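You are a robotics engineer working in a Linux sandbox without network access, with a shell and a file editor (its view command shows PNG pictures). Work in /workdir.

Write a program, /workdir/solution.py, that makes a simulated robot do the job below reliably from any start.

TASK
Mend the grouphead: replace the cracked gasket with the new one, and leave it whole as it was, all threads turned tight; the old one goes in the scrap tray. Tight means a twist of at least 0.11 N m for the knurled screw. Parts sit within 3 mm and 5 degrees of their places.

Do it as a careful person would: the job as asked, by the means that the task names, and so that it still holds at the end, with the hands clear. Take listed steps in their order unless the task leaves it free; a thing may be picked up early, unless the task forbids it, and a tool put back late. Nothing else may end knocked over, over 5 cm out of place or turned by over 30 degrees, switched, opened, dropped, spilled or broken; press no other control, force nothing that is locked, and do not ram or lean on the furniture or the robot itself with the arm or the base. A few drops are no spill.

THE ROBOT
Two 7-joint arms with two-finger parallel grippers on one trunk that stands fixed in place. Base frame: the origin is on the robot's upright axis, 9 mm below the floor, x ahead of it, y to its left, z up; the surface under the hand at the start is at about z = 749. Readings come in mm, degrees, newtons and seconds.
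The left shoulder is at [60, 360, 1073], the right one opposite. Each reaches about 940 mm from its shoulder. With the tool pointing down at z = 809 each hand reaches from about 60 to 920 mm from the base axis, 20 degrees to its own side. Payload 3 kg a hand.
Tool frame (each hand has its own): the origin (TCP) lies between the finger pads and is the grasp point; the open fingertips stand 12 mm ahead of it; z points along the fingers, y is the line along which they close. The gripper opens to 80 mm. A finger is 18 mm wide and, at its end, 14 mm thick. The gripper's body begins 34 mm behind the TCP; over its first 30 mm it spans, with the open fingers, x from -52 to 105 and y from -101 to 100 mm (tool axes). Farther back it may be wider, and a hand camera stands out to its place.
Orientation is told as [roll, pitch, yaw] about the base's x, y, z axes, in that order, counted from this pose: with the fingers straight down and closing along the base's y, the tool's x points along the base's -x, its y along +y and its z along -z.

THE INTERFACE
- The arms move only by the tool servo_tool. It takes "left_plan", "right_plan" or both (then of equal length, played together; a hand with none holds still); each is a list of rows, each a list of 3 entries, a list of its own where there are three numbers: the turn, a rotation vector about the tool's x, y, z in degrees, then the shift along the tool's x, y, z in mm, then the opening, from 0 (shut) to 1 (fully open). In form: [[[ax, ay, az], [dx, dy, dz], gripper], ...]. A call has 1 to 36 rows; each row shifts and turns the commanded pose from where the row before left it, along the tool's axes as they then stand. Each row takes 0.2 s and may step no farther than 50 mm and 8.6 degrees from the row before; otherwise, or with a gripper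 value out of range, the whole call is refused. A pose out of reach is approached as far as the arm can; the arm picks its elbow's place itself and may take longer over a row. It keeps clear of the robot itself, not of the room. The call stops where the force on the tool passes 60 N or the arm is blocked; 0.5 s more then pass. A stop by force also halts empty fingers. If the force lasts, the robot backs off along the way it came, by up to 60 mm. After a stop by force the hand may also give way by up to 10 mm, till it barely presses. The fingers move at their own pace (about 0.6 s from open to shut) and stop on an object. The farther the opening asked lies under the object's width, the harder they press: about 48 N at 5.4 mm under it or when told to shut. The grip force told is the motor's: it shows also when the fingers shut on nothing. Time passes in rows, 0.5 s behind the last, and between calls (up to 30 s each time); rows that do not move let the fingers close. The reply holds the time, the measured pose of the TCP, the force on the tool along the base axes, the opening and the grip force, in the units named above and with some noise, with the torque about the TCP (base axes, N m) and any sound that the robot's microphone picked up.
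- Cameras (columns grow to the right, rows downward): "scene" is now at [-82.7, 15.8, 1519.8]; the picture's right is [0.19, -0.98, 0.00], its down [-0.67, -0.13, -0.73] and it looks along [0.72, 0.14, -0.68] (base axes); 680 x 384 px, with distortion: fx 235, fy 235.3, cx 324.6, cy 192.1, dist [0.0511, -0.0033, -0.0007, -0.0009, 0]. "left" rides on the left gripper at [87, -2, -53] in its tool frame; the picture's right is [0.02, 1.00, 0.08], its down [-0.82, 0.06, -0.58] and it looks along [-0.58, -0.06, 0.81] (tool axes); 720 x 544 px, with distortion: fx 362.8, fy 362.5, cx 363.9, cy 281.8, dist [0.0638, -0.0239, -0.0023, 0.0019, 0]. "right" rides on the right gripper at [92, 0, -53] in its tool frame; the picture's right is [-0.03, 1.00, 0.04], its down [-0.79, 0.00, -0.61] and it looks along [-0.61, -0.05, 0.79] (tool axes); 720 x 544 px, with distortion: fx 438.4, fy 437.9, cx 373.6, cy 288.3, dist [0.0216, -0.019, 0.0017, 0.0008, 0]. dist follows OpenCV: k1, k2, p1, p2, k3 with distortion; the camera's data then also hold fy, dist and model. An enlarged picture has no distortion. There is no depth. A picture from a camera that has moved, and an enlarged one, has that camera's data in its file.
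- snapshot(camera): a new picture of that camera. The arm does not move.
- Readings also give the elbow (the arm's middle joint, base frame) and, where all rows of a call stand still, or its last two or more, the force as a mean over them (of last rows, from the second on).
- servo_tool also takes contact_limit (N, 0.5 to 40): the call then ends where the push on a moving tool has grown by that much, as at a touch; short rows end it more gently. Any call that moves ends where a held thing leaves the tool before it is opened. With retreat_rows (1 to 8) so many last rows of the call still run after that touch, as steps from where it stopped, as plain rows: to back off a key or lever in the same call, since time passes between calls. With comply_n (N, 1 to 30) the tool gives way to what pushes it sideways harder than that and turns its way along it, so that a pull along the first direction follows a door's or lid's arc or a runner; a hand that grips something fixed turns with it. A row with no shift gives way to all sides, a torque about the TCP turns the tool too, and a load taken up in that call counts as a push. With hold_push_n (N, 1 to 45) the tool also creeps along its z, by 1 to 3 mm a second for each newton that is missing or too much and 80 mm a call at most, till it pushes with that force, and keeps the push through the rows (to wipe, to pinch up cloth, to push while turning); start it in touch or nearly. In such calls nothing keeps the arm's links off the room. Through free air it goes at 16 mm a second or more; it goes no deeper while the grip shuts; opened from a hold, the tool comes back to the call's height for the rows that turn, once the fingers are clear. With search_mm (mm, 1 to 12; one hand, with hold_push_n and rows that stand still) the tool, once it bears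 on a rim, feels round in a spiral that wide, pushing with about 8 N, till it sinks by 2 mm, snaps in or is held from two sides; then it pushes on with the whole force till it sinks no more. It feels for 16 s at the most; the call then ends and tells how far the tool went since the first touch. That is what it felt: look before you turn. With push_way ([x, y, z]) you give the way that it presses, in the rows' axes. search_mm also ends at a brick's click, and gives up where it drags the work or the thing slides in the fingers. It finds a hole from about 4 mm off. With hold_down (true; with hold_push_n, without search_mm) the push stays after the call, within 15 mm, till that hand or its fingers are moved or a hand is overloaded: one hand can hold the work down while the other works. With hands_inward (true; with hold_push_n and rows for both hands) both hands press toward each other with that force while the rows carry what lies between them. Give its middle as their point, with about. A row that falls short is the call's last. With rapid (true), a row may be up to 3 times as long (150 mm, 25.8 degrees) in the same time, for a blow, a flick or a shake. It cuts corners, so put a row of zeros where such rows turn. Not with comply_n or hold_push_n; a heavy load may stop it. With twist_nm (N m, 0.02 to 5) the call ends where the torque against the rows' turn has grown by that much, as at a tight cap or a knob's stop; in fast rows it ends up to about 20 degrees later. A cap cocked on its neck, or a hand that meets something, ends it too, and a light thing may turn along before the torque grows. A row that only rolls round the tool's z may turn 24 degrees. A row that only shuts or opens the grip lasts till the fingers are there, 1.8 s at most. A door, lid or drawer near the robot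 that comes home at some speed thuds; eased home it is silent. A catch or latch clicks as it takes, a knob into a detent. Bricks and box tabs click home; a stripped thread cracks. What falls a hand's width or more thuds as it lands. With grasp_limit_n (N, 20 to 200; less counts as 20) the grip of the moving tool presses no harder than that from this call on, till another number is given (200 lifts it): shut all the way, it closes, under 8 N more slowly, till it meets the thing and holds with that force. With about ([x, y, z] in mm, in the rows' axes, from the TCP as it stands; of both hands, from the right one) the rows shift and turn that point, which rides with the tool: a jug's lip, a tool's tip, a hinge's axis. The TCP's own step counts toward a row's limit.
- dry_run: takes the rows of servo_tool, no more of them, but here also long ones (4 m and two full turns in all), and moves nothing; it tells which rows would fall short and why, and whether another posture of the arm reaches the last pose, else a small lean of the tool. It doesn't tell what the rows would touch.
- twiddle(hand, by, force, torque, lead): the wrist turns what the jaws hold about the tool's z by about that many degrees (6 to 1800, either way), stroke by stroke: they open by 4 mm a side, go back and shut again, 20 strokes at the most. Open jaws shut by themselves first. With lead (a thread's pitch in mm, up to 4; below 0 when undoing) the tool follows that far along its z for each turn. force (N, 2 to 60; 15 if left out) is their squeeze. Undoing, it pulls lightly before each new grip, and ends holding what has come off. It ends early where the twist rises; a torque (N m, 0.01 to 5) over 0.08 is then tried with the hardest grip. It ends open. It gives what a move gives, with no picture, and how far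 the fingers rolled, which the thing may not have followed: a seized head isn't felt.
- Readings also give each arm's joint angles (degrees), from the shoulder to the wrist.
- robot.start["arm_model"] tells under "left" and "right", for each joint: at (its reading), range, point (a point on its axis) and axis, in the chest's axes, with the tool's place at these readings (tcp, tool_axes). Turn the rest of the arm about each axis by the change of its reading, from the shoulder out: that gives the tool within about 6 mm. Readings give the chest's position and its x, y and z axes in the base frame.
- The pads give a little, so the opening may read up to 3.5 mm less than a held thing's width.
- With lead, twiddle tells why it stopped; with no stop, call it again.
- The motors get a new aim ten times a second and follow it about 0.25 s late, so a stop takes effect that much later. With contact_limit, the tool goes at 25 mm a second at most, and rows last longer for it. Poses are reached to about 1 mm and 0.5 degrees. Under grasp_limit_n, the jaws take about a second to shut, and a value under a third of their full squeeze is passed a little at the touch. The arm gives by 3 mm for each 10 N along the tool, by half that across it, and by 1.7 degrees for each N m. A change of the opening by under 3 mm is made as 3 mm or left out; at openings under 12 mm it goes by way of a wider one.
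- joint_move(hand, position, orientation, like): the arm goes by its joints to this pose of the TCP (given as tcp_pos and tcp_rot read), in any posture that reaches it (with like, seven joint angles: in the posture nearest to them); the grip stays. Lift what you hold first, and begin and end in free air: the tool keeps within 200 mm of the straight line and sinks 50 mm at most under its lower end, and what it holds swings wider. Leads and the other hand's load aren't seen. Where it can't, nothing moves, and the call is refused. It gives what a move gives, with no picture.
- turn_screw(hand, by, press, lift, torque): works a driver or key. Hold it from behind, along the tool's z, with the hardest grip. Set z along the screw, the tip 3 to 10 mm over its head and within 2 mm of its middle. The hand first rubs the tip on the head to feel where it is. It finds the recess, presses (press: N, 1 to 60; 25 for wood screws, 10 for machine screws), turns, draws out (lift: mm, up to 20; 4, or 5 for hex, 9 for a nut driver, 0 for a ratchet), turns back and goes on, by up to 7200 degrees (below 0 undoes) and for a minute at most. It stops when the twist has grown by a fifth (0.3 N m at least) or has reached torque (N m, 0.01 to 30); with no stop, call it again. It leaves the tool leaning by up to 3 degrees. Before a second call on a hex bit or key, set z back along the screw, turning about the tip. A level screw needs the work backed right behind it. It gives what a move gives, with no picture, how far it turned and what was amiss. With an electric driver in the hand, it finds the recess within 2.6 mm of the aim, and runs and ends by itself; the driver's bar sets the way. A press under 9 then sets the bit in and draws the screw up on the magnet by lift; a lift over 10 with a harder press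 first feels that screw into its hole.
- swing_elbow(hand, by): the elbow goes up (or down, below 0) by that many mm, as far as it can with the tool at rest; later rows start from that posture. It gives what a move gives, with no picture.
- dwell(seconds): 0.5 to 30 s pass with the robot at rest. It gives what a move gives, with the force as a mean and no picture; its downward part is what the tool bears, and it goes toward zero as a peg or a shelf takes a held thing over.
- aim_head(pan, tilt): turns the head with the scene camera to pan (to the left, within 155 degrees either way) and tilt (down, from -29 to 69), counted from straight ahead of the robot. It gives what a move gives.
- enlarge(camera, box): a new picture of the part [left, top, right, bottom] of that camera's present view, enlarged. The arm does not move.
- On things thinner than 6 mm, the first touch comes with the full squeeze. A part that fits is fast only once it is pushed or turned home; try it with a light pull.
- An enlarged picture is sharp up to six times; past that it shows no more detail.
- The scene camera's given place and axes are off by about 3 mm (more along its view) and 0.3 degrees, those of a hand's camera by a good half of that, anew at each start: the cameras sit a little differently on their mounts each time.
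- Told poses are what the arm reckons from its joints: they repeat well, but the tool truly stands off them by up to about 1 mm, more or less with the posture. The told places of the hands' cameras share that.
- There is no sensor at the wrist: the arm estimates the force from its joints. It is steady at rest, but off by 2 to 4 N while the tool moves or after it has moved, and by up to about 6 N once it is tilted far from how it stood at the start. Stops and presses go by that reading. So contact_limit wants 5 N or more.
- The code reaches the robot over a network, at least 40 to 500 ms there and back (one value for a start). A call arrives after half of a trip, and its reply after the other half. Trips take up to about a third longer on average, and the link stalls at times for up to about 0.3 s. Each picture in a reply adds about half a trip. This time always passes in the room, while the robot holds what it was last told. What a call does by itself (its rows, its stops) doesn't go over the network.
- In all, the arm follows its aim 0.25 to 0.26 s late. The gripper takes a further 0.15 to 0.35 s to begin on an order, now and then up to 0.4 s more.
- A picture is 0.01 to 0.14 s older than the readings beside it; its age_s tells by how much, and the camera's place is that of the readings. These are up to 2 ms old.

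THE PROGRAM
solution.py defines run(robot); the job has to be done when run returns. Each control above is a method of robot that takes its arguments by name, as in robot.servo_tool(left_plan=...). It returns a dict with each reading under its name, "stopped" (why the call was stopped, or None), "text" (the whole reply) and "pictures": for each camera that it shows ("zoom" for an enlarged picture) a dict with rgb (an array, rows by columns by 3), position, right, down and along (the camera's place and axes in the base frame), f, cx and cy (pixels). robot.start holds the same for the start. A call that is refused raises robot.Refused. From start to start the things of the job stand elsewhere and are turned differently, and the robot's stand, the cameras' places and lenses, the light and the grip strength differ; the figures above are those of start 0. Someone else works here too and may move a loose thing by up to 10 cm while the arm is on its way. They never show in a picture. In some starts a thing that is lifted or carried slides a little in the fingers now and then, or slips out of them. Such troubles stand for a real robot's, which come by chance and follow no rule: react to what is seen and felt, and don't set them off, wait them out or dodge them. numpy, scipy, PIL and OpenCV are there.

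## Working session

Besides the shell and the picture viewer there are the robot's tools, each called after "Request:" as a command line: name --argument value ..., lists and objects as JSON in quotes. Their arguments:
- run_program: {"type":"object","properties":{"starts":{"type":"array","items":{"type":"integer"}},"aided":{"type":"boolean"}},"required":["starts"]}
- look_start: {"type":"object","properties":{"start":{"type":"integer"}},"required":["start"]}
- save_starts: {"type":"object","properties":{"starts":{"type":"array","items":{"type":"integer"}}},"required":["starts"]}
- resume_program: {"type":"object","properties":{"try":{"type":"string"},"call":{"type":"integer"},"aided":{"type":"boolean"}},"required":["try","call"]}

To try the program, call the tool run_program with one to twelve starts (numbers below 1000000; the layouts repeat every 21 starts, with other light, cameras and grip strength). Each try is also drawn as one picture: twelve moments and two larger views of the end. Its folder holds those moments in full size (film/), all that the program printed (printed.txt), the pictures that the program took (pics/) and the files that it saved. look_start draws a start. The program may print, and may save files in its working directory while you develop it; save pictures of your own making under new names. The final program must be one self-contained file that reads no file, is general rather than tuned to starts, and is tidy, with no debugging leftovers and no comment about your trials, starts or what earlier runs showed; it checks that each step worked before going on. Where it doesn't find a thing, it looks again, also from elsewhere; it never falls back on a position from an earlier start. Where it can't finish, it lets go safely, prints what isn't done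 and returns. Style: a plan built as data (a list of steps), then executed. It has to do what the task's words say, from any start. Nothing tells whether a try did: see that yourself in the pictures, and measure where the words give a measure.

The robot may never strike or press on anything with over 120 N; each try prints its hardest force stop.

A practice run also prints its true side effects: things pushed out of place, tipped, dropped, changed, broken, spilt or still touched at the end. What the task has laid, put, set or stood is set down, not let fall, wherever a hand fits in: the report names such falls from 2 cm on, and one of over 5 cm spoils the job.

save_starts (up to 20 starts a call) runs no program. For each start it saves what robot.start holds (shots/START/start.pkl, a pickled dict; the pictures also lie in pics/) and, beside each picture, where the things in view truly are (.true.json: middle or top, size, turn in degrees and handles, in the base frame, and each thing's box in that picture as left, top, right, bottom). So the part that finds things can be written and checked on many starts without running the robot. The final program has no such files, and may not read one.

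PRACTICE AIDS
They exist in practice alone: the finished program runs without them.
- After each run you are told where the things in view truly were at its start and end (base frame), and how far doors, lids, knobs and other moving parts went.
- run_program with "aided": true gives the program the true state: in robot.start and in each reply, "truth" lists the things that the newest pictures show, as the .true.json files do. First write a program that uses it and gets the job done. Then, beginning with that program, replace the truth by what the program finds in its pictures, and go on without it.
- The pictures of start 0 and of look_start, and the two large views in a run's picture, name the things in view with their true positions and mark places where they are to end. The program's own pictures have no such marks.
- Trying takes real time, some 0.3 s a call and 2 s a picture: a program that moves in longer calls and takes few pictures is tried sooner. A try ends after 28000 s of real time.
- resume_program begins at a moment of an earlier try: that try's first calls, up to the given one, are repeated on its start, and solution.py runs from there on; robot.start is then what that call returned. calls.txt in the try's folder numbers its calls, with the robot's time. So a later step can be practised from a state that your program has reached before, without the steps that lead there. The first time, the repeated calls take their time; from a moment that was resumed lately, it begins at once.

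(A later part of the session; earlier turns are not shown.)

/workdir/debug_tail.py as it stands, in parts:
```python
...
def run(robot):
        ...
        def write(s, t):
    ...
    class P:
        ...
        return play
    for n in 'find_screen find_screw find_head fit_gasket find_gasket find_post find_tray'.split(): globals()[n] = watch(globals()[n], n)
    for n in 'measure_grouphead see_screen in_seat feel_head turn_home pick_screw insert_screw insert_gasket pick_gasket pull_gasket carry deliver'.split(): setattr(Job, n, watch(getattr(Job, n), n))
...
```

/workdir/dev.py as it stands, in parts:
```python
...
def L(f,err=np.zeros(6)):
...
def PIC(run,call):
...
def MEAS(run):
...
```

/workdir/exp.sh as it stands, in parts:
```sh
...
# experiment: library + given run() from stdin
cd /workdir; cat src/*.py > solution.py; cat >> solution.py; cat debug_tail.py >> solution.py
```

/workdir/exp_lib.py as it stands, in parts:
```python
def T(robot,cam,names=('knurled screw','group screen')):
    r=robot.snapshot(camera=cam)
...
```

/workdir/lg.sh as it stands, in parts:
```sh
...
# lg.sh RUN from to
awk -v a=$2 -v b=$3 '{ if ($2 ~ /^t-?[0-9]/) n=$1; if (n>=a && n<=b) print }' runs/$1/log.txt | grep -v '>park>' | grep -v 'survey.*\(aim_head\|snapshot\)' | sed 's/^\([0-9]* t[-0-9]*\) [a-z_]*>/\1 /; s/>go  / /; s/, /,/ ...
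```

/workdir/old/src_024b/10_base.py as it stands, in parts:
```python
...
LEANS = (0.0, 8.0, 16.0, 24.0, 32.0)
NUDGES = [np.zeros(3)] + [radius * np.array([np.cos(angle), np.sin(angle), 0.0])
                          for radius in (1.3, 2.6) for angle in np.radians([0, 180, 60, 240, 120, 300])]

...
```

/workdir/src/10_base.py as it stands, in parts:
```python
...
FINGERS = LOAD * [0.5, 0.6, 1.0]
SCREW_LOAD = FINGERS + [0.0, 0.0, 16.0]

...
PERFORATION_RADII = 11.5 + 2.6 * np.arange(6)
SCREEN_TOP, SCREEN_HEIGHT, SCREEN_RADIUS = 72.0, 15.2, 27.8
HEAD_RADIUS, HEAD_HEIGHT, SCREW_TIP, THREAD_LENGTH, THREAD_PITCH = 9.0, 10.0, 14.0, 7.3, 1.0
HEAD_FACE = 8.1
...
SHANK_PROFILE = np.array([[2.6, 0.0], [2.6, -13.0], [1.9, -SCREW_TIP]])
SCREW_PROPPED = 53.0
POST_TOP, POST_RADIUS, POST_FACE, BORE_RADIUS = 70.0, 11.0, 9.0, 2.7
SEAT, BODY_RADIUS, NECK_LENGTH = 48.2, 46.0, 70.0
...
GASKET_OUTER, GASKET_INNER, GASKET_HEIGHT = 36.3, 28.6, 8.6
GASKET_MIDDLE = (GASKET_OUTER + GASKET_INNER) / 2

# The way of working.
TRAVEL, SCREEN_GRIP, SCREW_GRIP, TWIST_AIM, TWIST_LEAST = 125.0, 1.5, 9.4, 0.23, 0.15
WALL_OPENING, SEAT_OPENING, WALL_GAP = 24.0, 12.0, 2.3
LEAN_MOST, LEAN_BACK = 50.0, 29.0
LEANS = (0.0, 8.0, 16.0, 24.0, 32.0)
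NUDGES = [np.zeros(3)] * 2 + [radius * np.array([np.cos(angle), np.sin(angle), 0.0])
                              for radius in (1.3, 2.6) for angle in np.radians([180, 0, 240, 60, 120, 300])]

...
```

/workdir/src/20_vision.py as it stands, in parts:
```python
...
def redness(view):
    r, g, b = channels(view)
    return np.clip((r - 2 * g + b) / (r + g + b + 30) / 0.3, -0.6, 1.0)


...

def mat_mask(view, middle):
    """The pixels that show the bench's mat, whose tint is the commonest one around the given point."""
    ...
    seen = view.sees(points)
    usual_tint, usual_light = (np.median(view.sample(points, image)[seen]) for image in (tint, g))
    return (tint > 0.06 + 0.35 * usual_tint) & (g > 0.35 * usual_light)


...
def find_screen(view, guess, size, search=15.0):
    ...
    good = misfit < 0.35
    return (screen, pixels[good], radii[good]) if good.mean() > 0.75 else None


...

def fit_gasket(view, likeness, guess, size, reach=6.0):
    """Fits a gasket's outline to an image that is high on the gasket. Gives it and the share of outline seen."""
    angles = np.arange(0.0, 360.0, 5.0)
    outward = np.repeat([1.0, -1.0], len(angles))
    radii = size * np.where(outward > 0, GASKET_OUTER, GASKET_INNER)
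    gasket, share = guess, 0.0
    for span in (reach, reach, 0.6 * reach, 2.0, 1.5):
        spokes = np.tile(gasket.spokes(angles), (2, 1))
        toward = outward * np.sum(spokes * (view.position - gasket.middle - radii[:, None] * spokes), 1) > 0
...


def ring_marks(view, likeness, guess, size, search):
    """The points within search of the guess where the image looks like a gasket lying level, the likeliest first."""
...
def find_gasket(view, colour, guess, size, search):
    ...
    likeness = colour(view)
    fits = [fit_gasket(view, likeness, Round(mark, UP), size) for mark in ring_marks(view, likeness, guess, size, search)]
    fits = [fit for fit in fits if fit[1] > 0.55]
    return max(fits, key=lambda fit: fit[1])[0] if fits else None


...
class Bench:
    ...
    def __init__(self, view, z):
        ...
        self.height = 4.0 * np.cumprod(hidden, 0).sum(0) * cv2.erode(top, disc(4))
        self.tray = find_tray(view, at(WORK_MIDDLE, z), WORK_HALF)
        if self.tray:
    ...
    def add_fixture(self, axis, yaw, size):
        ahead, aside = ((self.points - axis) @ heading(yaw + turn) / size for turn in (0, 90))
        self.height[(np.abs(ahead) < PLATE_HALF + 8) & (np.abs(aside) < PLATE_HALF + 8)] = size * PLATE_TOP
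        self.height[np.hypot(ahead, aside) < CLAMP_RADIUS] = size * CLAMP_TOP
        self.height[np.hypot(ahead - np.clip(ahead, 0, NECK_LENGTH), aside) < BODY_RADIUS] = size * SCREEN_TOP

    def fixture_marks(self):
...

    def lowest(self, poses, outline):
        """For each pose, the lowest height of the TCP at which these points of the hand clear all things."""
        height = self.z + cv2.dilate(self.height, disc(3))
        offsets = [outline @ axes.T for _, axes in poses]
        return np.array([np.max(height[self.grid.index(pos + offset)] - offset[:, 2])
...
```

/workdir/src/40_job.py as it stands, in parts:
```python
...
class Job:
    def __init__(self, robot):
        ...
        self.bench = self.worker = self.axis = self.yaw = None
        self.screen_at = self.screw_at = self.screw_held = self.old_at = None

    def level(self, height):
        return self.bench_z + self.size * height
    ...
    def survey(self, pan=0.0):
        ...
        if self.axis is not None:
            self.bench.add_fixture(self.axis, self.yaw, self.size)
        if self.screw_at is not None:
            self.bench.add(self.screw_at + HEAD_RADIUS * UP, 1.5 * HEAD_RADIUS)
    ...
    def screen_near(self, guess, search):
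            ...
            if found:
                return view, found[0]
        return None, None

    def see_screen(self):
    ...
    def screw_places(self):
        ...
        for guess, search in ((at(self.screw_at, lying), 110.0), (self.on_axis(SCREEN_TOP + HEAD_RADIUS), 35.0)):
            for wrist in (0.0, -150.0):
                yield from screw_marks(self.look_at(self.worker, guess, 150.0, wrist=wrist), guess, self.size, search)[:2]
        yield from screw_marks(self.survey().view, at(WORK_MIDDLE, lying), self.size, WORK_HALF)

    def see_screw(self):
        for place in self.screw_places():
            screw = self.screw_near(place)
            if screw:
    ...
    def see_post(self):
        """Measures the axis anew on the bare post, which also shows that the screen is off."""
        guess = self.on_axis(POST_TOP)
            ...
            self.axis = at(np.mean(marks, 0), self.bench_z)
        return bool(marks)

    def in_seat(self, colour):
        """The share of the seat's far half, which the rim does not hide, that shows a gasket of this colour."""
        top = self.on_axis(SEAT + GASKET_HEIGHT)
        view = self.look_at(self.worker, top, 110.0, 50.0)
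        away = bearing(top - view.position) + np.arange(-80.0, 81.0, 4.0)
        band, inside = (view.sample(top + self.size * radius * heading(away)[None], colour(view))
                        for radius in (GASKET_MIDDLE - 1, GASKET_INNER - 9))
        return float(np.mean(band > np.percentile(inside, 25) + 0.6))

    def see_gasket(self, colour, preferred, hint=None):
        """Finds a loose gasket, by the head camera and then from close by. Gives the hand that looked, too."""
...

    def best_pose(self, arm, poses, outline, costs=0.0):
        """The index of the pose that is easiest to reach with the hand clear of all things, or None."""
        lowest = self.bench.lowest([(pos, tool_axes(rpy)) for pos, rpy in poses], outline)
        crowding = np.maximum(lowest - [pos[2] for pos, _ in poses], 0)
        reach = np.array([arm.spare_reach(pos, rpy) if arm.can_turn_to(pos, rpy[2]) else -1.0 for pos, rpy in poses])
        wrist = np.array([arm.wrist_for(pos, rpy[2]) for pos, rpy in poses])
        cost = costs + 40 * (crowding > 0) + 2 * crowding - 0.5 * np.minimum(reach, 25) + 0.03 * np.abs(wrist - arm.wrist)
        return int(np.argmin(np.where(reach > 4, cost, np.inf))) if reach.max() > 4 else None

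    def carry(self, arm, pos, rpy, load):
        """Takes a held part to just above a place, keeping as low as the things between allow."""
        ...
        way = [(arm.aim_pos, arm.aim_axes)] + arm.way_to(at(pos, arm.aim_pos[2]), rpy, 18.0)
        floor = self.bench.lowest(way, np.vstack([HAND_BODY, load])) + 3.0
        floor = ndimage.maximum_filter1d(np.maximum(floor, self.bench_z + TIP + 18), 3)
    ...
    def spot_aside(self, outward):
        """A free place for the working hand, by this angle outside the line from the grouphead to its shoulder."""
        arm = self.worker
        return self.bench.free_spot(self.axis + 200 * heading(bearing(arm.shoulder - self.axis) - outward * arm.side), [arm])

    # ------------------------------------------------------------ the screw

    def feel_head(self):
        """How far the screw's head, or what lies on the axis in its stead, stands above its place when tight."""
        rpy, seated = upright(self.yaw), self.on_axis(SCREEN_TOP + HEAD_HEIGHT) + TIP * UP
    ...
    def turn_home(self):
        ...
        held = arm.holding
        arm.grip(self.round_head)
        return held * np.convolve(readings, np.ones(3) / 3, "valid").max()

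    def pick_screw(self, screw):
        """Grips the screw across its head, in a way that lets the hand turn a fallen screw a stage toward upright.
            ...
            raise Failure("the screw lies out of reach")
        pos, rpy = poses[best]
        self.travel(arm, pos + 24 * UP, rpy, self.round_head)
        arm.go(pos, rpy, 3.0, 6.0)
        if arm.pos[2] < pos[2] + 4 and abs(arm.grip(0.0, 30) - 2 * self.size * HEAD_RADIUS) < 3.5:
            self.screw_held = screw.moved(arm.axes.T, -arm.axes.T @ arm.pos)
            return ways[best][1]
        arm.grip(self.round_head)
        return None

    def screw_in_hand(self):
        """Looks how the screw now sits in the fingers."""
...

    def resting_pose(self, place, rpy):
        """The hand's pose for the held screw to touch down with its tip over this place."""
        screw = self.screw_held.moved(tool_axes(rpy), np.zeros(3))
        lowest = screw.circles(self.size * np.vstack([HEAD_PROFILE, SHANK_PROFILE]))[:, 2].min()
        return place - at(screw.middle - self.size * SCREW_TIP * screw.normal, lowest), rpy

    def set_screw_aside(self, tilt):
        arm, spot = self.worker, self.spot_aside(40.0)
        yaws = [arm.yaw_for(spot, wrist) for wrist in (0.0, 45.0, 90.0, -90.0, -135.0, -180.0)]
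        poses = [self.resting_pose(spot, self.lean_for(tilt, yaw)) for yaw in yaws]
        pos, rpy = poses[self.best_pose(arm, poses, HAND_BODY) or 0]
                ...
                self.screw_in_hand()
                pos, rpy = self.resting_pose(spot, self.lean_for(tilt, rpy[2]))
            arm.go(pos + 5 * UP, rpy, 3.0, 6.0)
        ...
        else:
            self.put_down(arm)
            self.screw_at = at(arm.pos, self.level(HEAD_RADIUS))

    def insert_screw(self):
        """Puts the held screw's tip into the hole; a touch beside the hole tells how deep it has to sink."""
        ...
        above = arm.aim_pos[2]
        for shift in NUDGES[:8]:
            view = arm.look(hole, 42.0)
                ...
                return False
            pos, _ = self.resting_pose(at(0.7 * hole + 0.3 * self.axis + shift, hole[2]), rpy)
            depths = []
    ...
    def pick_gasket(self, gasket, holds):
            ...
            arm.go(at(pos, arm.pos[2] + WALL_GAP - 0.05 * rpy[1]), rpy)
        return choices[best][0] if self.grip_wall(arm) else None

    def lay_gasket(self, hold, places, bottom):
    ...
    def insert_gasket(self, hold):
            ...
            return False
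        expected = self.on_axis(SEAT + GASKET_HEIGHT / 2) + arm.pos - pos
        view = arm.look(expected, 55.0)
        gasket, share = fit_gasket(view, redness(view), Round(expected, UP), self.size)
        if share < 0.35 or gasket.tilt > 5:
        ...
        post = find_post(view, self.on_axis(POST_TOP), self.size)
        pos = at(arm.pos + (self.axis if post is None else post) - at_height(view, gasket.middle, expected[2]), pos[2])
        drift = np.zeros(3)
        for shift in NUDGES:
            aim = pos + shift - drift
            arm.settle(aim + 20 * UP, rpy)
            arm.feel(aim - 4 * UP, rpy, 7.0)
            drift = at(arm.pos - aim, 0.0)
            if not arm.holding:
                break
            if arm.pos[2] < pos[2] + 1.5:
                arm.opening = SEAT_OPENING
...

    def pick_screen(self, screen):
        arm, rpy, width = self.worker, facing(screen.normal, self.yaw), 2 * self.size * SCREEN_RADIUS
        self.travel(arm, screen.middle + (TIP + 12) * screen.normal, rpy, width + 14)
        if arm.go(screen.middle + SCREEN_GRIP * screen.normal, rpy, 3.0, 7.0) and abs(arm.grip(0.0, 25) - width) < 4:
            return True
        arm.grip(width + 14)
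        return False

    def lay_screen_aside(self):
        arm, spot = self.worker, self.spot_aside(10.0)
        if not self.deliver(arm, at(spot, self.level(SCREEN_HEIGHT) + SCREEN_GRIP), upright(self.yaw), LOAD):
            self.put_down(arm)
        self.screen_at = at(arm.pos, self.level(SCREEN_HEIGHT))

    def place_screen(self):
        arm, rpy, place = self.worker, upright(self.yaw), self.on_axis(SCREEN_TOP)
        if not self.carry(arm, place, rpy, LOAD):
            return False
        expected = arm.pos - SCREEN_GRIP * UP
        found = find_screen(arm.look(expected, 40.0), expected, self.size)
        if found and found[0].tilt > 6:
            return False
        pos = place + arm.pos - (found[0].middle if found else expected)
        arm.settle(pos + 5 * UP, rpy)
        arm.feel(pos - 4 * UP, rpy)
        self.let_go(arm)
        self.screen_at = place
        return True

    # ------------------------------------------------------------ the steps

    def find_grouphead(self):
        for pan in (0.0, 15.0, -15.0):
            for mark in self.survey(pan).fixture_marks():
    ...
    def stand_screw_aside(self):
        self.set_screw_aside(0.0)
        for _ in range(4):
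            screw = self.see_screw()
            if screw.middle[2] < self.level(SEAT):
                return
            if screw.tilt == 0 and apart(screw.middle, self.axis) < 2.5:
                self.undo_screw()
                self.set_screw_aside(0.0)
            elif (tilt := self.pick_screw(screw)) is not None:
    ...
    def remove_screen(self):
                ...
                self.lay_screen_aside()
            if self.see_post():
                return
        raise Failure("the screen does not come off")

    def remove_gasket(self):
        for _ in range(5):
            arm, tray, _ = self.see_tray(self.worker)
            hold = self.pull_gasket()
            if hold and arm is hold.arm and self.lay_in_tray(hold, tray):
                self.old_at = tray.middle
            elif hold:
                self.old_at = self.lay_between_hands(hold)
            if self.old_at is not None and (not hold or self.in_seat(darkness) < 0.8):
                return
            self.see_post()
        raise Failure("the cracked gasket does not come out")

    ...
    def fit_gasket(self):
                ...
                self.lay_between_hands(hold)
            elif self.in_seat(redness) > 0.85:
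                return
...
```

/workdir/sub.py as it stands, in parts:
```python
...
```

```bash
cd /workdir && cat runs/04[034]*/log.txt | grep '^= find_screen (' | sed 's/.*#\([0-9]*\)).*/\1/' | sort -n | head -24 | tr '\n' ' '; grep '920.3' runs/044_start139/log.txt | head -1; for d in runs/04[034]*; do grep -m1 '^= find_screen' $d/log.txt | sed 's/.*#\([0-9]*\)).*/\1/'; done | tr '\n' ' '; echo
cat > t_seat.py <<'E'
from dev import *
import sys
for d in sorted(sum([glob.glob(f'runs/{r}_*') for r in sys.argv[1:]],[])):
    run=d[5:]; ax,size,yaw,err=MEAS(run); c=None
    for l in open(d+'/log.txt'):
        if 'fit_gasket>in_seat>look_at>look' in l: c=int(l.split()[0])
        if l.startswith('Done: fit the new'):
            v=L(PIC(run,c),err); g=ax+size*(SEAT+GASKET_HEIGHT/2)*UP
            r,sh=fit_gasket(v,redness(v),Round(g,UP),size)
            print(run[9:],r.middle-g,'t%.1f %.2f'%(r.tilt,sh),end=' ; ')
E
python3 t_seat.py 040 043 044; grep -m1 'fit_gasket>in_seat>look_at>look' runs/044_start133/log.txt | cut -c1-20; grep -B1 'find_post None' runs/044_start133/log.txt | cut -c1-20
```

```text
73 75 98 99 100 111 136 153 159 165 186 192 200 202 204 204 204 204 205 205 205 205 205 205 = find_screen (R([561.8  267.05 920.3 ] t32.1 b-163) #99 #99)
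249 247 243 241 247 249 246 242 243 241 243 247 246 248 247 243 241 248 245 247 246 246 244 241 
120 [ 0.58 -0.1   1.99] t8.6 0.58 ; 121 [ 0.59 -1.07  1.54] t7.6 0.57 ; 122 [0.4  0.52 3.18] t6.5 0.58 ; 123 [0.12 0.19 2.48] t7.2 0.57 ; 124 [0.7  0.32 1.44] t7.3 0.61 ; 125 [-0.04  0.41  2.14] t8.2 0.60 ; 126 [0.02 0.32 2.34] t7.2 0.59 ; 128 [ 0.85 -0.32  1.68] t7.4 0.56 ; 131 [0.63 0.55 3.27] t7.1 0.57 ; 132 [0.87 0.05 1.56] t6.1 0.59 ; 134 [ 0.16 -0.15  2.58] t8.1 0.57 ; 135 [0.52 0.92 2.06] t7.2 0.61 ; 136 [ 0.14 -0.81  2.41] t7.7 0.55 ; 140 [-0.57 -0.22 -0.33] t0.7 0.68 ; 127 [1.01 0.48 1.99] t7.2 0.58 ; 129 [ 0.74 -0.29 -0.57] t0.4 0.73 ; 130 [-0.41 -0.64 -1.28] t4.3 0.57 ; 133 [ 0.62  0.59 -0.46] t0.4 0.69 ; 138 [-0.91 -0.93 -0.88] t4.0 0.62 ; 139 [ 0.63 -0.15  2.81] t7.4 0.60 ; 141 [ 0.95 -0.74  2.19] t7.0 0.56 ; 149 [ 0.53 -0.05  2.  ] t7.0 0.56 ; 204 t-1 fit_gasket>i
146 t-1 fit_gasket>s
= find_post None
--
208 t-1 refit_screen
= find_post None
```

```bash
cd /workdir && python3 - <<'E'
from dev import *
import subprocess
r='044_start133'
c=[int(l.split()[0]) for l in open('runs/043_start134/log.txt') if 'in_seat>look_at>look' in l]
subprocess.run(['python3','mont.py','m.png','4','380',PIC(r,204),PIC(r,146),PIC('043_start134',c[0]),PIC('043_start134',c[-1])])
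E
```

```text
(no output)
```

View /workdir/m.png

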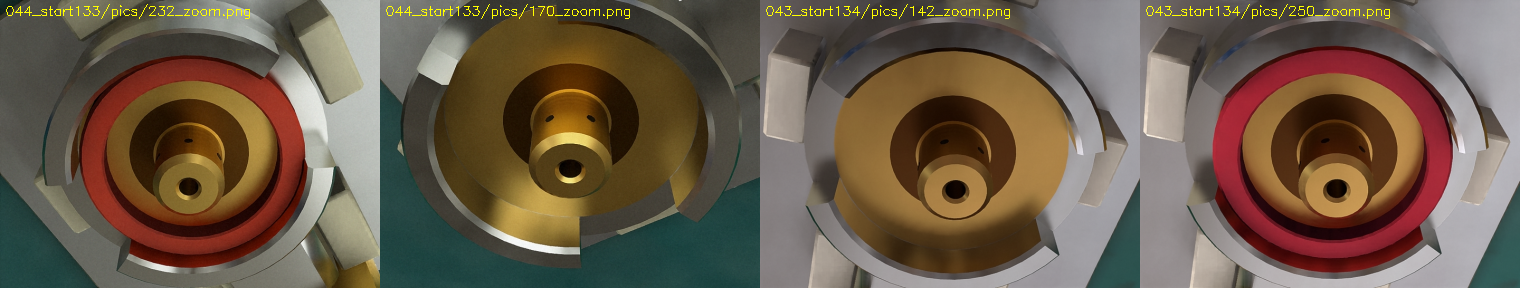

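```bash
cd /workdir && python3 - <<'E'
from sub import sub
sub('src/20_vision.py',[('''def fit_gasket(view, likeness, guess, size, reach=6.0):
    """Fits a gasket's outline to an image that is high on the gasket. Gives it and the share of outline seen."""
    angles = np.arange(0.0, 360.0, 5.0)
    outward = np.repeat([1.0, -1.0], len(angles))
''','''def fit_gasket(view, likeness, guess, size, walls=(1, -1)):
    """Fits a gasket's outer (1) and inner (-1) walls to an image that is high on it. Gives it and the share seen."""
    angles = np.arange(0.0, 360.0, 2.5)
    outward = np.resize(walls, len(angles))
'''),("(reach, reach, 0.6 * reach, 2.0, 1.5)","(6.0, 6.0, 3.6, 2.0, 1.5)"),("np.tile(gasket.spokes(angles), (2, 1))","gasket.spokes(angles)"),
("if good.mean() > 0.75 else None","if good.mean() > 0.75 and good.sum() > 130 else None"),
("""        self.height[(np.abs(ahead) < PLATE_HALF + 8) & (np.abs(aside) < PLATE_HALF + 8)] = size * PLATE_TOP
        self.height[np.hypot(ahead, aside) < CLAMP_RADIUS] = size * CLAMP_TOP
        self.height[np.hypot(ahead - np.clip(ahead, 0, NECK_LENGTH), aside) < BODY_RADIUS] = size * SCREEN_TOP
""","""        self.fixture[(np.abs(ahead) < PLATE_HALF + 8) & (np.abs(aside) < PLATE_HALF + 8)] = size * PLATE_TOP
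        self.fixture[np.hypot(ahead, aside) < CLAMP_RADIUS] = size * CLAMP_TOP
        self.fixture[np.hypot(ahead - np.clip(ahead, 0, NECK_LENGTH), aside) < BODY_RADIUS] = size * SCREEN_TOP
        self.height = np.where(self.fixture > 0, self.fixture, self.height)
"""),
("        self.tray = find_tray(view","        self.fixture = np.zeros(self.grid.shape)\n        self.tray = find_tray(view"),
('''    def lowest(self, poses, outline):
        """For each pose, the lowest height of the TCP at which these points of the hand clear all things."""
        height = self.z + cv2.dilate(self.height, disc(3))
''','''    def lowest(self, poses, outline, height):
        """For each pose, the lowest height of the TCP at which these points of the hand clear a map of heights."""
        height = self.z + cv2.dilate(height, disc(3))
''')])
sub('src/10_base.py',[("[np.zeros(3)] * 2 + [radius * np.array([np.cos(angle), np.sin(angle), 0.0])\n    ","[np.zeros(3)] + [radius * np.array([np.cos(angle), np.sin(angle), 0.0])\n")])
s=open('src/40_job.py').read()
a=s.index("    def in_seat"); b=s.index("    def see_gasket")
s=s[:a]+'''    def in_seat(self, colour):
        """Whether a gasket of this colour lies level on the seat. The rim hides its outer wall."""
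        place = self.on_axis(SEAT + GASKET_HEIGHT / 2)
        view = self.look_at(self.worker, place, 115.0, 50.0)
        gasket, share = fit_gasket(view, colour(view), Round(place, UP), self.size, walls=[-1])
        return share > 0.55 and gasket.tilt < 5 and np.linalg.norm(gasket.middle - place) < 4.0

'''+s[b:]
open('src/40_job.py','w').write(s)
sub('src/40_job.py',[("""        pos = at(arm.pos + (self.axis if post is None else post) - at_height(view, gasket.middle, expected[2]), pos[2])
        drift = np.zeros(3)
        for shift in NUDGES:
            aim = pos + shift - drift
            arm.settle(aim + 20 * UP, rpy)
            arm.feel(aim - 4 * UP, rpy, 7.0)
            drift = at(arm.pos - aim, 0.0)
""","""        pos = arm.pos + at(place if post is None else post, place[2]) - gasket.middle
        for shift in NUDGES:
            arm.settle(pos + shift + 20 * UP, rpy)
            arm.feel(pos + shift - 5 * UP, rpy, 7.0)
"""),("if arm.pos[2] < pos[2] + 1.5:","if arm.pos[2] < pos[2] + 3.0:"),
("""        expected = self.on_axis(SEAT + GASKET_HEIGHT / 2) + arm.pos - pos
""","""        place = self.on_axis(SEAT + GASKET_HEIGHT / 2)
        expected = place + arm.pos - pos
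"""),("NUDGES[:8]","NUDGES[:7]"),
("""        lowest = self.bench.lowest([(pos, tool_axes(rpy)) for pos, rpy in poses], outline)
        crowding = np.maximum(lowest - [pos[2] for pos, _ in poses], 0)
""","""        for height, weight in ((self.bench.height, 0.5), (self.bench.fixture, 8.0)):
            lowest = self.bench.lowest([(pos, tool_axes(rpy)) for pos, rpy in poses], outline, height)
            crowding = np.maximum(lowest - [pos[2] for pos, _ in poses], 0)
            costs = costs + 40 * (crowding > 0) + weight * crowding
        for bad_pos, bad_rpy in self.failed_grips:
            costs += [80 * (apart(pos, bad_pos) < 25 and abs(wrap(rpy[2] - bad_rpy[2])) < 35) for pos, rpy in poses]
"""),
("        cost = costs + 40 * (crowding > 0) + 2 * crowding - 0.5","        cost = costs - 0.5"),
("np.vstack([HAND_BODY, load])) + 3.0","np.vstack([HAND_BODY, load]), self.bench.height) + 3.0"),
("self.screw_held = self.old_at = None\n","self.screw_held = self.old_at = None\n        self.failed_grips = []\n"),
("""        arm.grip(self.round_head)
        return None
""","""        arm.grip(self.round_head)
        self.failed_grips.append(poses[best])
        return None
"""),
("""        return choices[best][0] if self.grip_wall(arm) else None
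""","""        if arm.pos[2] < pos[2] + 5 and self.grip_wall(arm):
            return choices[best][0]
        self.failed_grips.append(poses[best])
        return None
"""),
("""            self.bench.add_fixture(self.axis, self.yaw, self.size)
""","""            self.bench.cap(self.screen_at, 1.5 * self.size * SCREEN_RADIUS, self.screen_at[2] - self.bench_z)
            self.bench.add_fixture(self.axis, self.yaw, self.size)
"""),
("""        for _ in range(4):
            self.survey()
            if self.pick_screen(self.see_screen()):
                self.lay_screen_aside()
            if self.see_post():
                return
""","""        for _ in range(5):
            self.survey()
            screen = self.see_screen()
            if screen.tilt == 0 and screen.middle[2] < self.level(SEAT):
                return
            if self.pick_screen(screen):
                self.lay_screen_aside()
"""),
("""            hold = self.pull_gasket()
""","""            self.see_post()
            hold = self.pull_gasket()
"""),
("""            if self.old_at is not None and (not hold or self.in_seat(darkness) < 0.8):
                return
            self.see_post()
""","""            if self.old_at is not None and not self.in_seat(darkness):
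                return
"""),("self.in_seat(redness) > 0.85","self.in_seat(redness)"),
('''        """Measures the axis anew on the bare post, which also shows that the screen is off."""''','''        """Measures the axis anew on the bare post."""'''),("        return bool(marks)\n","")])
E
cat > t_seat.py <<'E'
from dev import *
import sys
def f(run,c,col):
    v=L(PIC(run,c),err); g=ax+size*(SEAT+GASKET_HEIGHT/2)*UP
    r,sh=fit_gasket(v,col(v),Round(g,UP),size,[-1])
    return '%5.1f t%4.1f %.2f |'%(np.linalg.norm(r.middle-g)*np.sign((r.middle-g)[2]),r.tilt,sh)
print('old in seat (2 close views) | empty | new')
for d in sorted(sum([glob.glob(f'runs/{r}_*') for r in sys.argv[1:]],[])):
    run=d[5:]; ax,size,yaw,err=MEAS(run); c=None; o=[]; P=[]
    for l in open(d+'/log.txt'):
        if 'in_seat>look_at>look' in l: c=int(l.split()[0])
        if 'see_post>look_at>look' in l: P.append(int(l.split()[0]))
        if l.startswith('Done: take out the cr'): o+=[f(run,P[-2],darkness),f(run,P[-1],darkness),f(run,c,darkness)]
        if l.startswith('Done: fit the new'): o.append(f(run,c,redness))
    print(run[9:],*o)
E
python3 t_seat.py 040 043 044
```

```text
old in seat (2 close views) | empty | new
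120  -1.1 t 0.7 0.97 |  -1.1 t 0.3 0.98 |   0.0 t 0.0 0.00 |  -0.4 t 0.3 0.95 |
121  -1.1 t 0.6 0.98 |  -1.1 t 0.6 0.98 |   0.0 t 0.0 0.00 |  -1.5 t 0.2 0.90 |
122  -0.9 t 0.3 0.97 |  -0.7 t 0.2 0.95 |   0.0 t 0.0 0.00 |  -1.1 t 0.2 0.88 |
123  -1.0 t 0.7 0.92 |  -0.6 t 0.4 0.88 |   0.0 t 0.0 0.00 |  -1.9 t 2.7 0.89 |
124  -1.0 t 0.7 0.99 |  -1.2 t 0.8 0.98 |   0.0 t 0.0 0.00 |  -0.7 t 0.4 0.81 |
125  -0.7 t 0.1 0.97 |  -0.7 t 0.3 0.96 |   0.0 t 0.0 0.00 |  -0.9 t 0.2 0.93 |
126  -0.4 t 0.2 0.97 |  -0.8 t 0.2 0.97 |   0.0 t 0.0 0.00 |  -1.1 t 0.1 0.80 |
128  -0.8 t 0.9 0.94 |  -0.6 t 0.7 0.94 |   0.0 t 0.0 0.00 |  -0.7 t 0.3 0.92 |
131  -0.8 t 0.6 0.97 |  -0.8 t 1.0 0.95 |   0.0 t 0.0 0.00 |  -0.5 t 0.5 0.81 |
132  -0.5 t 0.3 0.96 |  -1.0 t 0.2 0.97 |   0.0 t 0.0 0.00 |  -0.3 t 0.1 0.94 |
134  -0.9 t 0.7 0.94 |  -0.9 t 0.6 0.98 |   0.0 t 0.0 0.00 |  -1.0 t 0.2 0.90 |
135  -1.1 t 0.5 0.95 |  -0.7 t 0.3 0.97 |   0.0 t 0.0 0.00 |  -1.1 t 0.2 1.00 |
136  -0.8 t 0.9 0.93 |  -1.2 t 0.5 0.94 |   0.0 t 0.0 0.00 |   1.7 t 3.0 0.91 |
140  -0.5 t 0.3 0.99 |  -0.6 t 0.3 0.97 |   0.0 t 0.0 0.00 |  -0.7 t 0.7 0.97 |
127  -0.5 t 0.6 0.99 |  -0.9 t 0.7 0.96 |   0.0 t 0.0 0.00 |  -0.7 t 0.3 0.91 |
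129  -0.9 t 0.6 0.94 |  -0.8 t 0.7 0.94 |   0.0 t 0.0 0.00 |  -1.5 t 0.1 0.99 |
130  -0.6 t 0.3 0.92 |  -0.6 t 0.5 0.99 |   0.0 t 0.0 0.00 |  -1.6 t 4.2 0.90 |
133  -0.9 t 0.5 0.98 |  -0.6 t 0.5 0.97 |   0.0 t 0.0 0.00 |  -1.0 t 0.4 0.92 |
137  -1.0 t 0.7 0.96 |  -0.7 t 0.9 0.95 |   0.0 t 0.0 0.00 |
138  -0.8 t 0.2 0.97 |  -0.7 t 0.1 0.96 |   0.0 t 0.0 0.00 |  -1.7 t 3.9 0.90 |
139  -0.9 t 0.3 0.96 |  -0.7 t 0.2 0.92 |   0.0 t 0.0 0.00 |  -3.0 t 3.0 0.89 |
141  -0.8 t 0.8 0.91 |  -1.3 t 0.8 0.93 |   0.0 t 0.0 0.00 |  -1.0 t 2.9 1.00 |
142
149  -0.4 t 0.5 0.97 |  -1.4 t 0.0 0.97 |   0.0 t 0.0 0.00 |  -2.7 t 4.6 0.74 |
```

```bash
cd /workdir && python3 - <<'E'
from sub import sub
sub('src/10_base.py',[("SCREW_PROPPED = 53.0\n","SCREW_PROFILE, SCREW_PROPPED = np.vstack([HEAD_PROFILE, SHANK_PROFILE]), 53.0\n"),
("SCREEN_TOP, SCREEN_HEIGHT, SCREEN_RADIUS = 72.0, 15.2, 27.8\n","SCREEN_TOP, SCREEN_HEIGHT, SCREEN_RADIUS, FLANGE_RADIUS = 72.0, 15.2, 27.8, 30.3\nSCREEN_PROFILE = np.array([[SCREEN_RADIUS, 0.0], [FLANGE_RADIUS, -SCREEN_HEIGHT]])\n"),
("GASKET_MIDDLE = (GASKET_OUTER + GASKET_INNER) / 2\n","""GASKET_MIDDLE = (GASKET_OUTER + GASKET_INNER) / 2

# Round walls: whether they face out or in, their lower and upper radius, and half their height.
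GASKET_WALLS = np.array([[1, GASKET_OUTER, GASKET_OUTER, 4.0], [-1, GASKET_INNER, GASKET_INNER, 4.0]])
UPTURNED_SCREEN_WALLS = np.array([[1, SCREEN_RADIUS, FLANGE_RADIUS, SCREEN_HEIGHT / 2]])
"""),
("SCREW_LOAD = FINGERS + [0.0, 0.0, 16.0]","SCREW_LOAD, TURNING_LOAD = FINGERS + 16 * UP, LOAD + 24 * UP"),
("TRAVEL, SCREEN_GRIP, SCREW_GRIP, TWIST_AIM, TWIST_LEAST = 125.0, 1.5, 9.4, 0.23, 0.15","TRAVEL, SCREEN_GRIP, FLANGE_GRIP, SCREW_GRIP, TWIST_AIM, TWIST_LEAST = 125.0, 1.5, 5.0, 9.4, 0.23, 0.15")])
s=open('src/20_vision.py').read()
a=s.index("def fit_gasket"); b=s.index("def ring_marks")
s=s[:a]+'''def fit_walls(view, likeness, guess, size, walls):
    """Fits the outline of a part's round walls to an image that is high on the part. Gives it and the share seen."""
    angles = np.arange(0.0, 360.0, 2.5)
    outward, lower, upper, half = np.resize(walls * [1, size, size, size], (len(angles), 4)).T
    part, share = guess, 0.0
    for span in (6.0, 6.0, 3.6, 2.0, 1.5):
        spokes = part.spokes(angles)
        toward = outward * np.sum(spokes * (view.position - part.middle - upper[:, None] * spokes), 1) > 0
        lifts, radii = np.where(toward, -half, half), np.where(toward, lower, upper)
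        steps = np.arange(-span, span, 0.15)
        lines = (part.middle + lifts[:, None] * part.normal)[:, None] \\
            + (radii[:, None] + outward[:, None] * steps)[..., None] * spokes[:, None]
        fall = -ndimage.gaussian_filter1d(view.sample(lines, likeness), 3.0, axis=1, order=1, mode="nearest") / 0.15
        edge = lines[np.arange(len(lines)), fall.argmax(1)]
        clear = (fall.max(1) > 0.2) & view.sees(edge)
        if clear.sum() < 30:
            return guess, 0.0
        part, misfit = fit_round(view, view.project(edge[clear]), radii[clear], part, lifts[clear], span / 4)
        share = np.sum(misfit < 0.8) / len(edge)
    return part, share


def best_walls(view, likeness, marks, size, walls):
    fits = [fit_walls(view, likeness, Round(mark, UP), size, walls) for mark in marks]
    part, share = max(fits, key=lambda fit: fit[1], default=(None, 0.0))
    return part if share > 0.55 else None


'''+s[b:]
open('src/20_vision.py','w').write(s)
sub('src/20_vision.py',[("""    fits = [fit_gasket(view, likeness, Round(mark, UP), size) for mark in ring_marks(view, likeness, guess, size, search)]
    fits = [fit for fit in fits if fit[1] > 0.55]
    return max(fits, key=lambda fit: fit[1])[0] if fits else None
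""",'''    return best_walls(view, likeness, ring_marks(view, likeness, guess, size, search), size, GASKET_WALLS)


def find_upturned_screen(view, guess, size, search):
    """The screen's top face where it lies on that face, from its pale outline against the mat; or None."""
    grid, pale = Grid(guess, search + 50.0, 2.0), -greenness(view) / 0.3
    radius = 2.0 * np.hypot(*(np.indices((51, 51)) - 25)) / size
    inside, around = radius < SCREEN_RADIUS - 2, np.abs(radius - FLANGE_RADIUS - 8) < 4
    score = cv2.filter2D(view.sample(grid.points(), pale), -1, np.float32(inside / inside.sum() - around / around.sum()))
    cup = best_walls(view, pale, grid.peaks(score, 0.2, 15.0, 8), size, UPTURNED_SCREEN_WALLS)
    if cup and cup.tilt < 45 and apart(cup.middle, guess) < 1.3 * search and abs(cup.middle[2] - guess[2]) < 25:
        return Round(cup.middle - size * SCREEN_HEIGHT / 2 * cup.normal, -cup.normal)
    return None
'''),
('''def mat_mask(view, middle):''','''def greenness(view):
    r, g, b = channels(view)
    return np.log((0.7 * g + 0.3 * b + 15) / (r + 15))


def mat_mask(view, middle):'''),
("""    r, g, b = channels(view)
    tint = np.log((0.7 * g + 0.3 * b + 15) / (r + 15))
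""","""    tint, light = greenness(view), channels(view)[1]
"""),("for image in (tint, g))","for image in (tint, light))"),("& (g > 0.35 * usual_light)","& (light > 0.35 * usual_light)")])
s=open('src/40_job.py').read().replace('self.screw_held','self.held'); open('src/40_job.py','w').write(s)
sub('src/40_job.py',[("""        view = self.look_at(self.worker, place, 115.0, 50.0)
        gasket, share = fit_gasket(view, colour(view), Round(place, UP), self.size, walls=[-1])
        return share > 0.55 and gasket.tilt < 5 and np.linalg.norm(gasket.middle - place) < 4.0
""","""        for wrist in (0.0, -150.0):
            view = self.look_at(self.worker, place, 115.0, 50.0, wrist)
            gasket, share = fit_walls(view, colour(view), Round(place, UP), self.size, GASKET_WALLS[1:])
            if share > 0.55 and gasket.tilt < 6.5 and np.linalg.norm(gasket.middle - place) < 4.0:
                return True
        return False
"""),
("fit_gasket(view, redness(view), Round(expected, UP), self.size)","fit_walls(view, redness(view), Round(expected, UP), self.size, GASKET_WALLS)"),
("""                return view, found[0]
        return None, None
""","""                return view, found[0]
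        return view, find_upturned_screen(view, guess, self.size, search) if guess[2] < self.level(SEAT) else None
"""),
('''    def resting_pose(self, place, rpy):
        """The hand's pose for the held screw to touch down with its tip over this place."""
        screw = self.held.moved(tool_axes(rpy), np.zeros(3))
        lowest = screw.circles(self.size * np.vstack([HEAD_PROFILE, SHANK_PROFILE]))[:, 2].min()
        return place - at(screw.middle - self.size * SCREW_TIP * screw.normal, lowest), rpy

''',''),
('''    def carry(self, arm''','''    def grip_across(self, part, pos, rpy, radius):
        """Grips a round part across its diameter, and notes how it lies in the hand."""
        arm, width = self.worker, 2 * self.size * radius
        self.travel(arm, pos - 24 * tool_axes(rpy)[:, 2], rpy, width + 13)
        arm.go(pos, rpy, 3.0, 6.0)
        if arm.pos[2] < pos[2] + 4 and abs(arm.grip(0.0, 28) - width) < 3.8:
            self.held = part.moved(arm.axes.T, -arm.axes.T @ arm.pos)
            return True
        arm.grip(width + 13)
        self.failed_grips.append((pos, rpy))
        return False

    def resting_pose(self, place, rpy, profile):
        """The hand's pose for the held part to touch down with the lower end of its axis over this place."""
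        part = self.held.moved(tool_axes(rpy), np.zeros(3))
        lowest = part.circles(self.size * profile)[:, 2].min()
        return place - at(part.middle + self.size * profile[-1, 1] * part.normal, lowest), rpy

    def carry(self, arm'''),
("""        pos, rpy = poses[best]
        self.travel(arm, pos + 24 * UP, rpy, self.round_head)
        arm.go(pos, rpy, 3.0, 6.0)
        if arm.pos[2] < pos[2] + 4 and abs(arm.grip(0.0, 30) - 2 * self.size * HEAD_RADIUS) < 3.5:
            self.held = screw.moved(arm.axes.T, -arm.axes.T @ arm.pos)
            return ways[best][1]
        arm.grip(self.round_head)
        self.failed_grips.append(poses[best])
        return None
""","""        return ways[best][1] if self.grip_across(screw, *poses[best], HEAD_RADIUS) else None
"""),
("self.lean_for(tilt, yaw))","self.lean_for(tilt, yaw), SCREW_PROFILE)"),("self.lean_for(tilt, rpy[2]))","self.lean_for(tilt, rpy[2]), SCREW_PROFILE)"),
("+ shift, hole[2]), rpy)","+ shift, hole[2]), rpy, SCREW_PROFILE)"),
])
s=open('src/40_job.py').read()
a=s.index("    def pick_screen"); b=s.index("    def lay_screen_aside")
s=s[:a]+'''    def pick_screen(self, screen):
        """Grips the screen by its upper edge, which is the flange if it is upturned."""
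        if screen.tilt < 90:
            normal, radius, height = screen.normal, SCREEN_RADIUS, SCREEN_GRIP
        else:
            normal, radius, height = -screen.normal, FLANGE_RADIUS, self.size * SCREEN_HEIGHT + FLANGE_GRIP
        turns = np.arange(-180.0, 180.0, 180.0 if apart(screen.middle, self.axis) < 15 else 15.0)
        poses = [(screen.middle + height * normal, facing(normal, self.yaw + turn)) for turn in turns]
        fingers = [[0.0, side * (radius + 14), TIP - 2.0] for side in (-1, 1)]
        best = self.best_pose(self.worker, poses, np.vstack([HAND_BODY, fingers]), 0.2 * np.abs(turns))
        if best is None:
            raise Failure("the screen lies out of reach")
        return self.grip_across(screen, *poses[best], radius)

    def turn_screen_over(self):
        """Turns the held, upturned screen by stages: it is gripped anew lying flat, and again standing on its edge."""
        arm, spot = self.worker, self.spot_aside(50.0)
        yaws = [arm.yaw_for(spot, wrist) for wrist in np.arange(-180.0, 100.0, 15.0)]
        costs = sum(self.pose_costs(arm, [(spot + 25 * UP, np.array([0.0, lean, yaw])) for yaw in yaws], HAND_BODY)
                    for lean in (-42.0, LEAN_MOST))
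        yaw = yaws[np.argmin(costs)]
        for lean, next_lean in ((0.0, -LEAN_BACK), (LEAN_MOST, -42.0), (LEAN_MOST, None)):
            pos, rpy = self.resting_pose(spot, np.array([0.0, lean, yaw]), SCREEN_PROFILE)
            screen = self.held.moved(tool_axes(rpy), pos)
            if not self.deliver(arm, pos, rpy, TURNING_LOAD) or next_lean is None:
                break
            rpy[1], flange = next_lean, screen.middle - self.size * SCREEN_HEIGHT * screen.normal
            if not self.grip_across(screen, flange - FLANGE_GRIP * tool_axes(rpy)[:, 2], rpy, FLANGE_RADIUS):
                break
        self.put_down(arm)
        self.screen_at = at(arm.pos, self.level(SCREEN_HEIGHT))

'''+s[b:]
open('src/40_job.py','w').write(s)
sub('src/40_job.py',[('''    def best_pose(self, arm, poses, outline, costs=0.0):
        """The index of the pose that is easiest to reach with the hand clear of all things, or None."""
''','''    def pose_costs(self, arm, poses, outline):
        """How awkward each pose is: crowded by things, like a grip that failed, or far out."""
        costs = np.zeros(len(poses))
'''),("costs = costs + 40 *","costs += 40 *"),
("""        cost = costs - 0.5 * np.minimum(reach, 25) + 0.03 * np.abs(wrist - arm.wrist)
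        return int(np.argmin(np.where(reach > 4, cost, np.inf))) if reach.max() > 4 else None
""",'''        return np.where(reach > 4, costs - 0.5 * np.minimum(reach, 25) + 0.03 * np.abs(wrist - arm.wrist), np.inf)

    def best_pose(self, arm, poses, outline, costs=0.0):
        """The index of the least awkward pose, or None if all are out of reach."""
        costs = costs + self.pose_costs(arm, poses, outline)
        return int(costs.argmin()) if np.isfinite(costs.min()) else None
'''),
("""            if screen.tilt == 0 and screen.middle[2] < self.level(SEAT):
                return
            if self.pick_screen(screen):
                self.lay_screen_aside()
""","""            if screen.tilt == 0 and screen.middle[2] < self.level(SEAT):
                return
            if self.pick_screen(screen):
                self.lay_screen_aside()
"""),
("""        arm, spot = self.worker, self.spot_aside(10.0)
        if not self.deliver(arm, at(spot, self.level(SCREEN_HEIGHT) + SCREEN_GRIP), upright(self.yaw), LOAD):
            self.put_down(arm)
""","""        arm = self.worker
        if self.held.normal[2] > 0:
            self.turn_screen_over()
        else:
            self.deliver(arm, *self.resting_pose(self.spot_aside(10.0), upright(self.yaw), SCREEN_PROFILE), LOAD)
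        self.put_down(arm)
"""),
("""                break
        self.put_down(arm)
        self.screen_at = at(arm.pos, self.level(SCREEN_HEIGHT))
""","""                break
"""),
("        if not self.carry(arm, place, rpy, LOAD):","        if self.held.normal[2] > 0 or not self.carry(arm, place, rpy, LOAD):"),
])
sub('debug_tail.py',[("find_head fit_gasket","find_head fit_walls find_upturned_screen"),("pick_screw ","pick_screw pick_screen ")])
E
grep measured runs/043_start131/log.txt; sed -n '243,245p' runs/043_start131/calls.txt
(cat exp_lib.py; python3 - <<'E'
from dev import *
ax,s,y,e=MEAS('043_start131')
print(f'''def run(robot):
    j=J(robot,{ax.tolist()},{s},{y},{e.tolist()},0); a=j.worker; a.opening=a.width
    j.screw_at=np.array([613.,320,756.8]); j.screen_at=at(a.pos,j.level(SCREEN_HEIGHT)); j.survey()
    j.refit_screen(); j.clear_hands()
''')
E
) | ./exp.sh; python3 -m pyflakes solution.py
```

```text
measured [791.3   77.87 742.97] 1.010153244295246 7.0 [-0.22 -1.62  2.52 -0.02 -0.26 -0.18]
243 608.0 s servo_tool
244 609.4 s servo_tool
245 610.3 s servo_tool
python3.13: No module named pyflakes
```

Request:
resume_program --try "043_start131" --call 244

```text
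start 131: the simulator could not run this start; take another
```

Request:
resume_program --try "043_start131" --call 245

```text
start 131: the program crashed; ended at 1008 s after 210 calls; force stops 0; side effects: none; picture: runs/046_start131/film.png
truly, at the start (base frame, mm): new gasket middle [857.0, -161.0, 747.0], turned 165.0 degrees; group screen middle [791.0, 78.0, 808.0], turned -83.0 degrees; knurled screw middle [791.0, 78.0, 816.0], turned -83.0 degrees; cracked gasket middle [791.0, 78.0, 796.0], turned -83.0 degrees; scrap tray top [754.0, 337.0, 747.0], turned -77.0 degrees; scrap tray middle [754.0, 337.0, 756.0], turned -77.0 degrees; screw holder middle [711.0, -117.0, 751.0], turned -62.0 degrees; returned grouphead middle [817.0, 81.0, 783.0], turned -83.0 degrees
truly, at the end (base frame, mm): new gasket middle [791.0, 78.0, 796.0], turned -161.0 degrees; group screen middle [760.0, 223.0, 772.0], turned -1.0 degrees; knurled screw middle [612.0, 320.0, 752.0], turned 41.0 degrees; cracked gasket middle [758.0, 335.0, 751.0], turned -33.0 degrees; returned grouphead middle [817.0, 81.0, 783.0], turned -83.0 degrees; screw holder middle [711.0, -117.0, 751.0], turned -62.0 degrees; leaflet middle [1100.0, -4.0, 865.0], turned -86.0 degrees; scrap tray middle [755.0, 337.0, 756.0], turned -77.0 degrees
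Traceback (most recent call last):
  File "solution.py", line 1503, in run
    try: _run(P())
         ~~~~^^^^^
  File "solution.py", line 1451, in run
    j.refit_screen(); j.clear_hands()
    ~~~~~~~~~~~~~~^^
  File "solution.py", line 1370, in refit_screen
    screen = self.see_screen()
  File "solution.py", line 1493, in play
    r = f(*a, **k)
  File "solution.py", line 841, in see_screen
    raise Failure("the screen is nowhere to be seen")
<run_path>.Failure: the screen is nowhere to be seen
```

```bash
cd /workdir && ls runs | tail -3; ls runs/$(ls runs | tail -1); df -h /workdir | tail -1; du -sh runs
```

```text
044_start149
045_start131
046_start131
calls.txt
film
film.png
joints.txt
log.txt
pics
printed.txt
solution.py
/dev/vda        252G  3.7G   78G   5% /
2.1G	runs
```

```bash
cd /workdir && grep -v 'look\|survey\|park\|find_screen None\|find_tray\|travel\|_screen None' runs/046_start131/log.txt | sed 's/refit_screen>//; s/lay_screen_aside>//; s/turn_screen_over>//; s/, /,/g; s/stopped in //; s/(left hand)//' | cut -c1-135 | head -48
```

```text
1 t611 J>__init__>__init__ dwell 
2 t-1 J>__init__>__init__ snapshot 
3 t613 J>__init__>__init__ dwell 
4 t-1 J>__init__>__init__ snapshot 
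= fit_walls (R([794.8   74.6  758.32] t0.0 b0) 0.00)
= fit_walls (R([800.8   88.6  758.32] t0.0 b0) 0.00)
= fit_walls (R([780.8   68.6  758.32] t0.0 b0) 0.00)
= fit_walls (R([810.8   76.6  758.32] t0.0 b0) 0.00)
= fit_walls (R([784.8   86.6  758.32] t0.0 b0) 0.00)
= fit_walls (R([690.8  124.6  758.32] t0.0 b0) 0.00)
= fit_walls (R([784.8   46.6  758.32] t0.0 b0) 0.00)
= fit_walls (R([690.8  172.6  758.32] t0.0 b0) 0.00)
= fit_walls (R([762.08  45.71 785.07] t15.6 b-106) 0.15)
= fit_walls (R([823.74  57.42 787.14] t28.8 b-9) 0.22)
= fit_walls (R([784.8   18.6  758.32] t0.0 b0) 0.00)
= fit_walls (R([686.22 125.19 749.28] t5.5 b-132) 0.81)
= fit_walls (R([819.32  19.28 759.29] t12.3 b-74) 0.23)
= fit_walls (R([761.28  31.52 756.65] t55.4 b52) 0.26)
= fit_walls (R([846.8   30.6  758.32] t0.0 b0) 0.00)
= fit_walls (R([797.12  92.9  790.73] t39.0 b-99) 0.40)
= find_upturned_screen R([686.72 125.74 741.64] t174.5 b48)
= fit_walls (R([687.37 123.86 747.97] t5.3 b-101) 0.79)
= fit_walls (R([687.35 123.86 747.99] t5.3 b-102) 0.80)
= fit_walls (R([687.34 123.82 747.9 ] t5.3 b-102) 0.80)
= fit_walls (R([687.34 123.85 747.95] t5.3 b-102) 0.80)
= fit_walls (R([750.72  69.74 741.64] t0.0 b0) 0.00)
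= fit_walls (R([687.36 123.84 747.94] t5.3 b-101) 0.80)
= fit_walls (R([750.72  85.74 741.64] t0.0 b0) 0.00)
= fit_walls (R([686.72 101.74 741.64] t0.0 b0) 0.00)
= find_upturned_screen R([687.5  124.56 740.34] t174.7 b78)
= see_screen R([687.5  124.56 740.34] t174.7 b78)
= find_post [791.6   77.17 813.68]
= find_post [792.2   77.97 813.68]
= fit_walls (R([687.05 123.85 748.03] t5.2 b-102) 0.80)
= fit_walls (R([687.04 123.82 748.02] t5.3 b-103) 0.80)
= fit_walls (R([687.04 123.85 748.06] t5.2 b-102) 0.80)
= fit_walls (R([681.5  102.56 740.34] t0.0 b0) 0.00)
= fit_walls (R([751.5   60.56 740.34] t0.0 b0) 0.00)
= fit_walls (R([751.5   76.56 740.34] t0.0 b0) 0.00)
= fit_walls (R([687.06 123.87 748.09] t5.2 b-101) 0.79)
= fit_walls (R([687.06 123.87 748.09] t5.3 b-101) 0.79)
= find_upturned_screen R([687.2  124.53 740.39] t174.8 b78)
= see_screen R([687.2  124.53 740.39] t174.8 b78)
41 t680 pick_screen>grip_across>go  l [686.3,122.7,761.0] [5.1,-0.5,-8.2] w74.0 F[0.6,2.2,1.9] M0.10 e1226  
42 t682 pick_screen>grip_across>grip  l [686.4,122.9,761.1] [5.1,-0.5,-8.2] w58.5 F[0.6,2.3,1.7] M0.11 e1226  
= pick_screen True
43 t685 deliver>carry>go  l [686.6,123.2,822.5] [5.1,-0.5,-8.2] w58.5 F[0.0,0.0,0.7] M-0.01 e1261  
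44 t688 deliver>carry  l [635.2,223.8,786.7] [-0.2,0.1,-57.9] w58.0 F[-0.1,-1.3,-0.1] M0.15 e1288  
```

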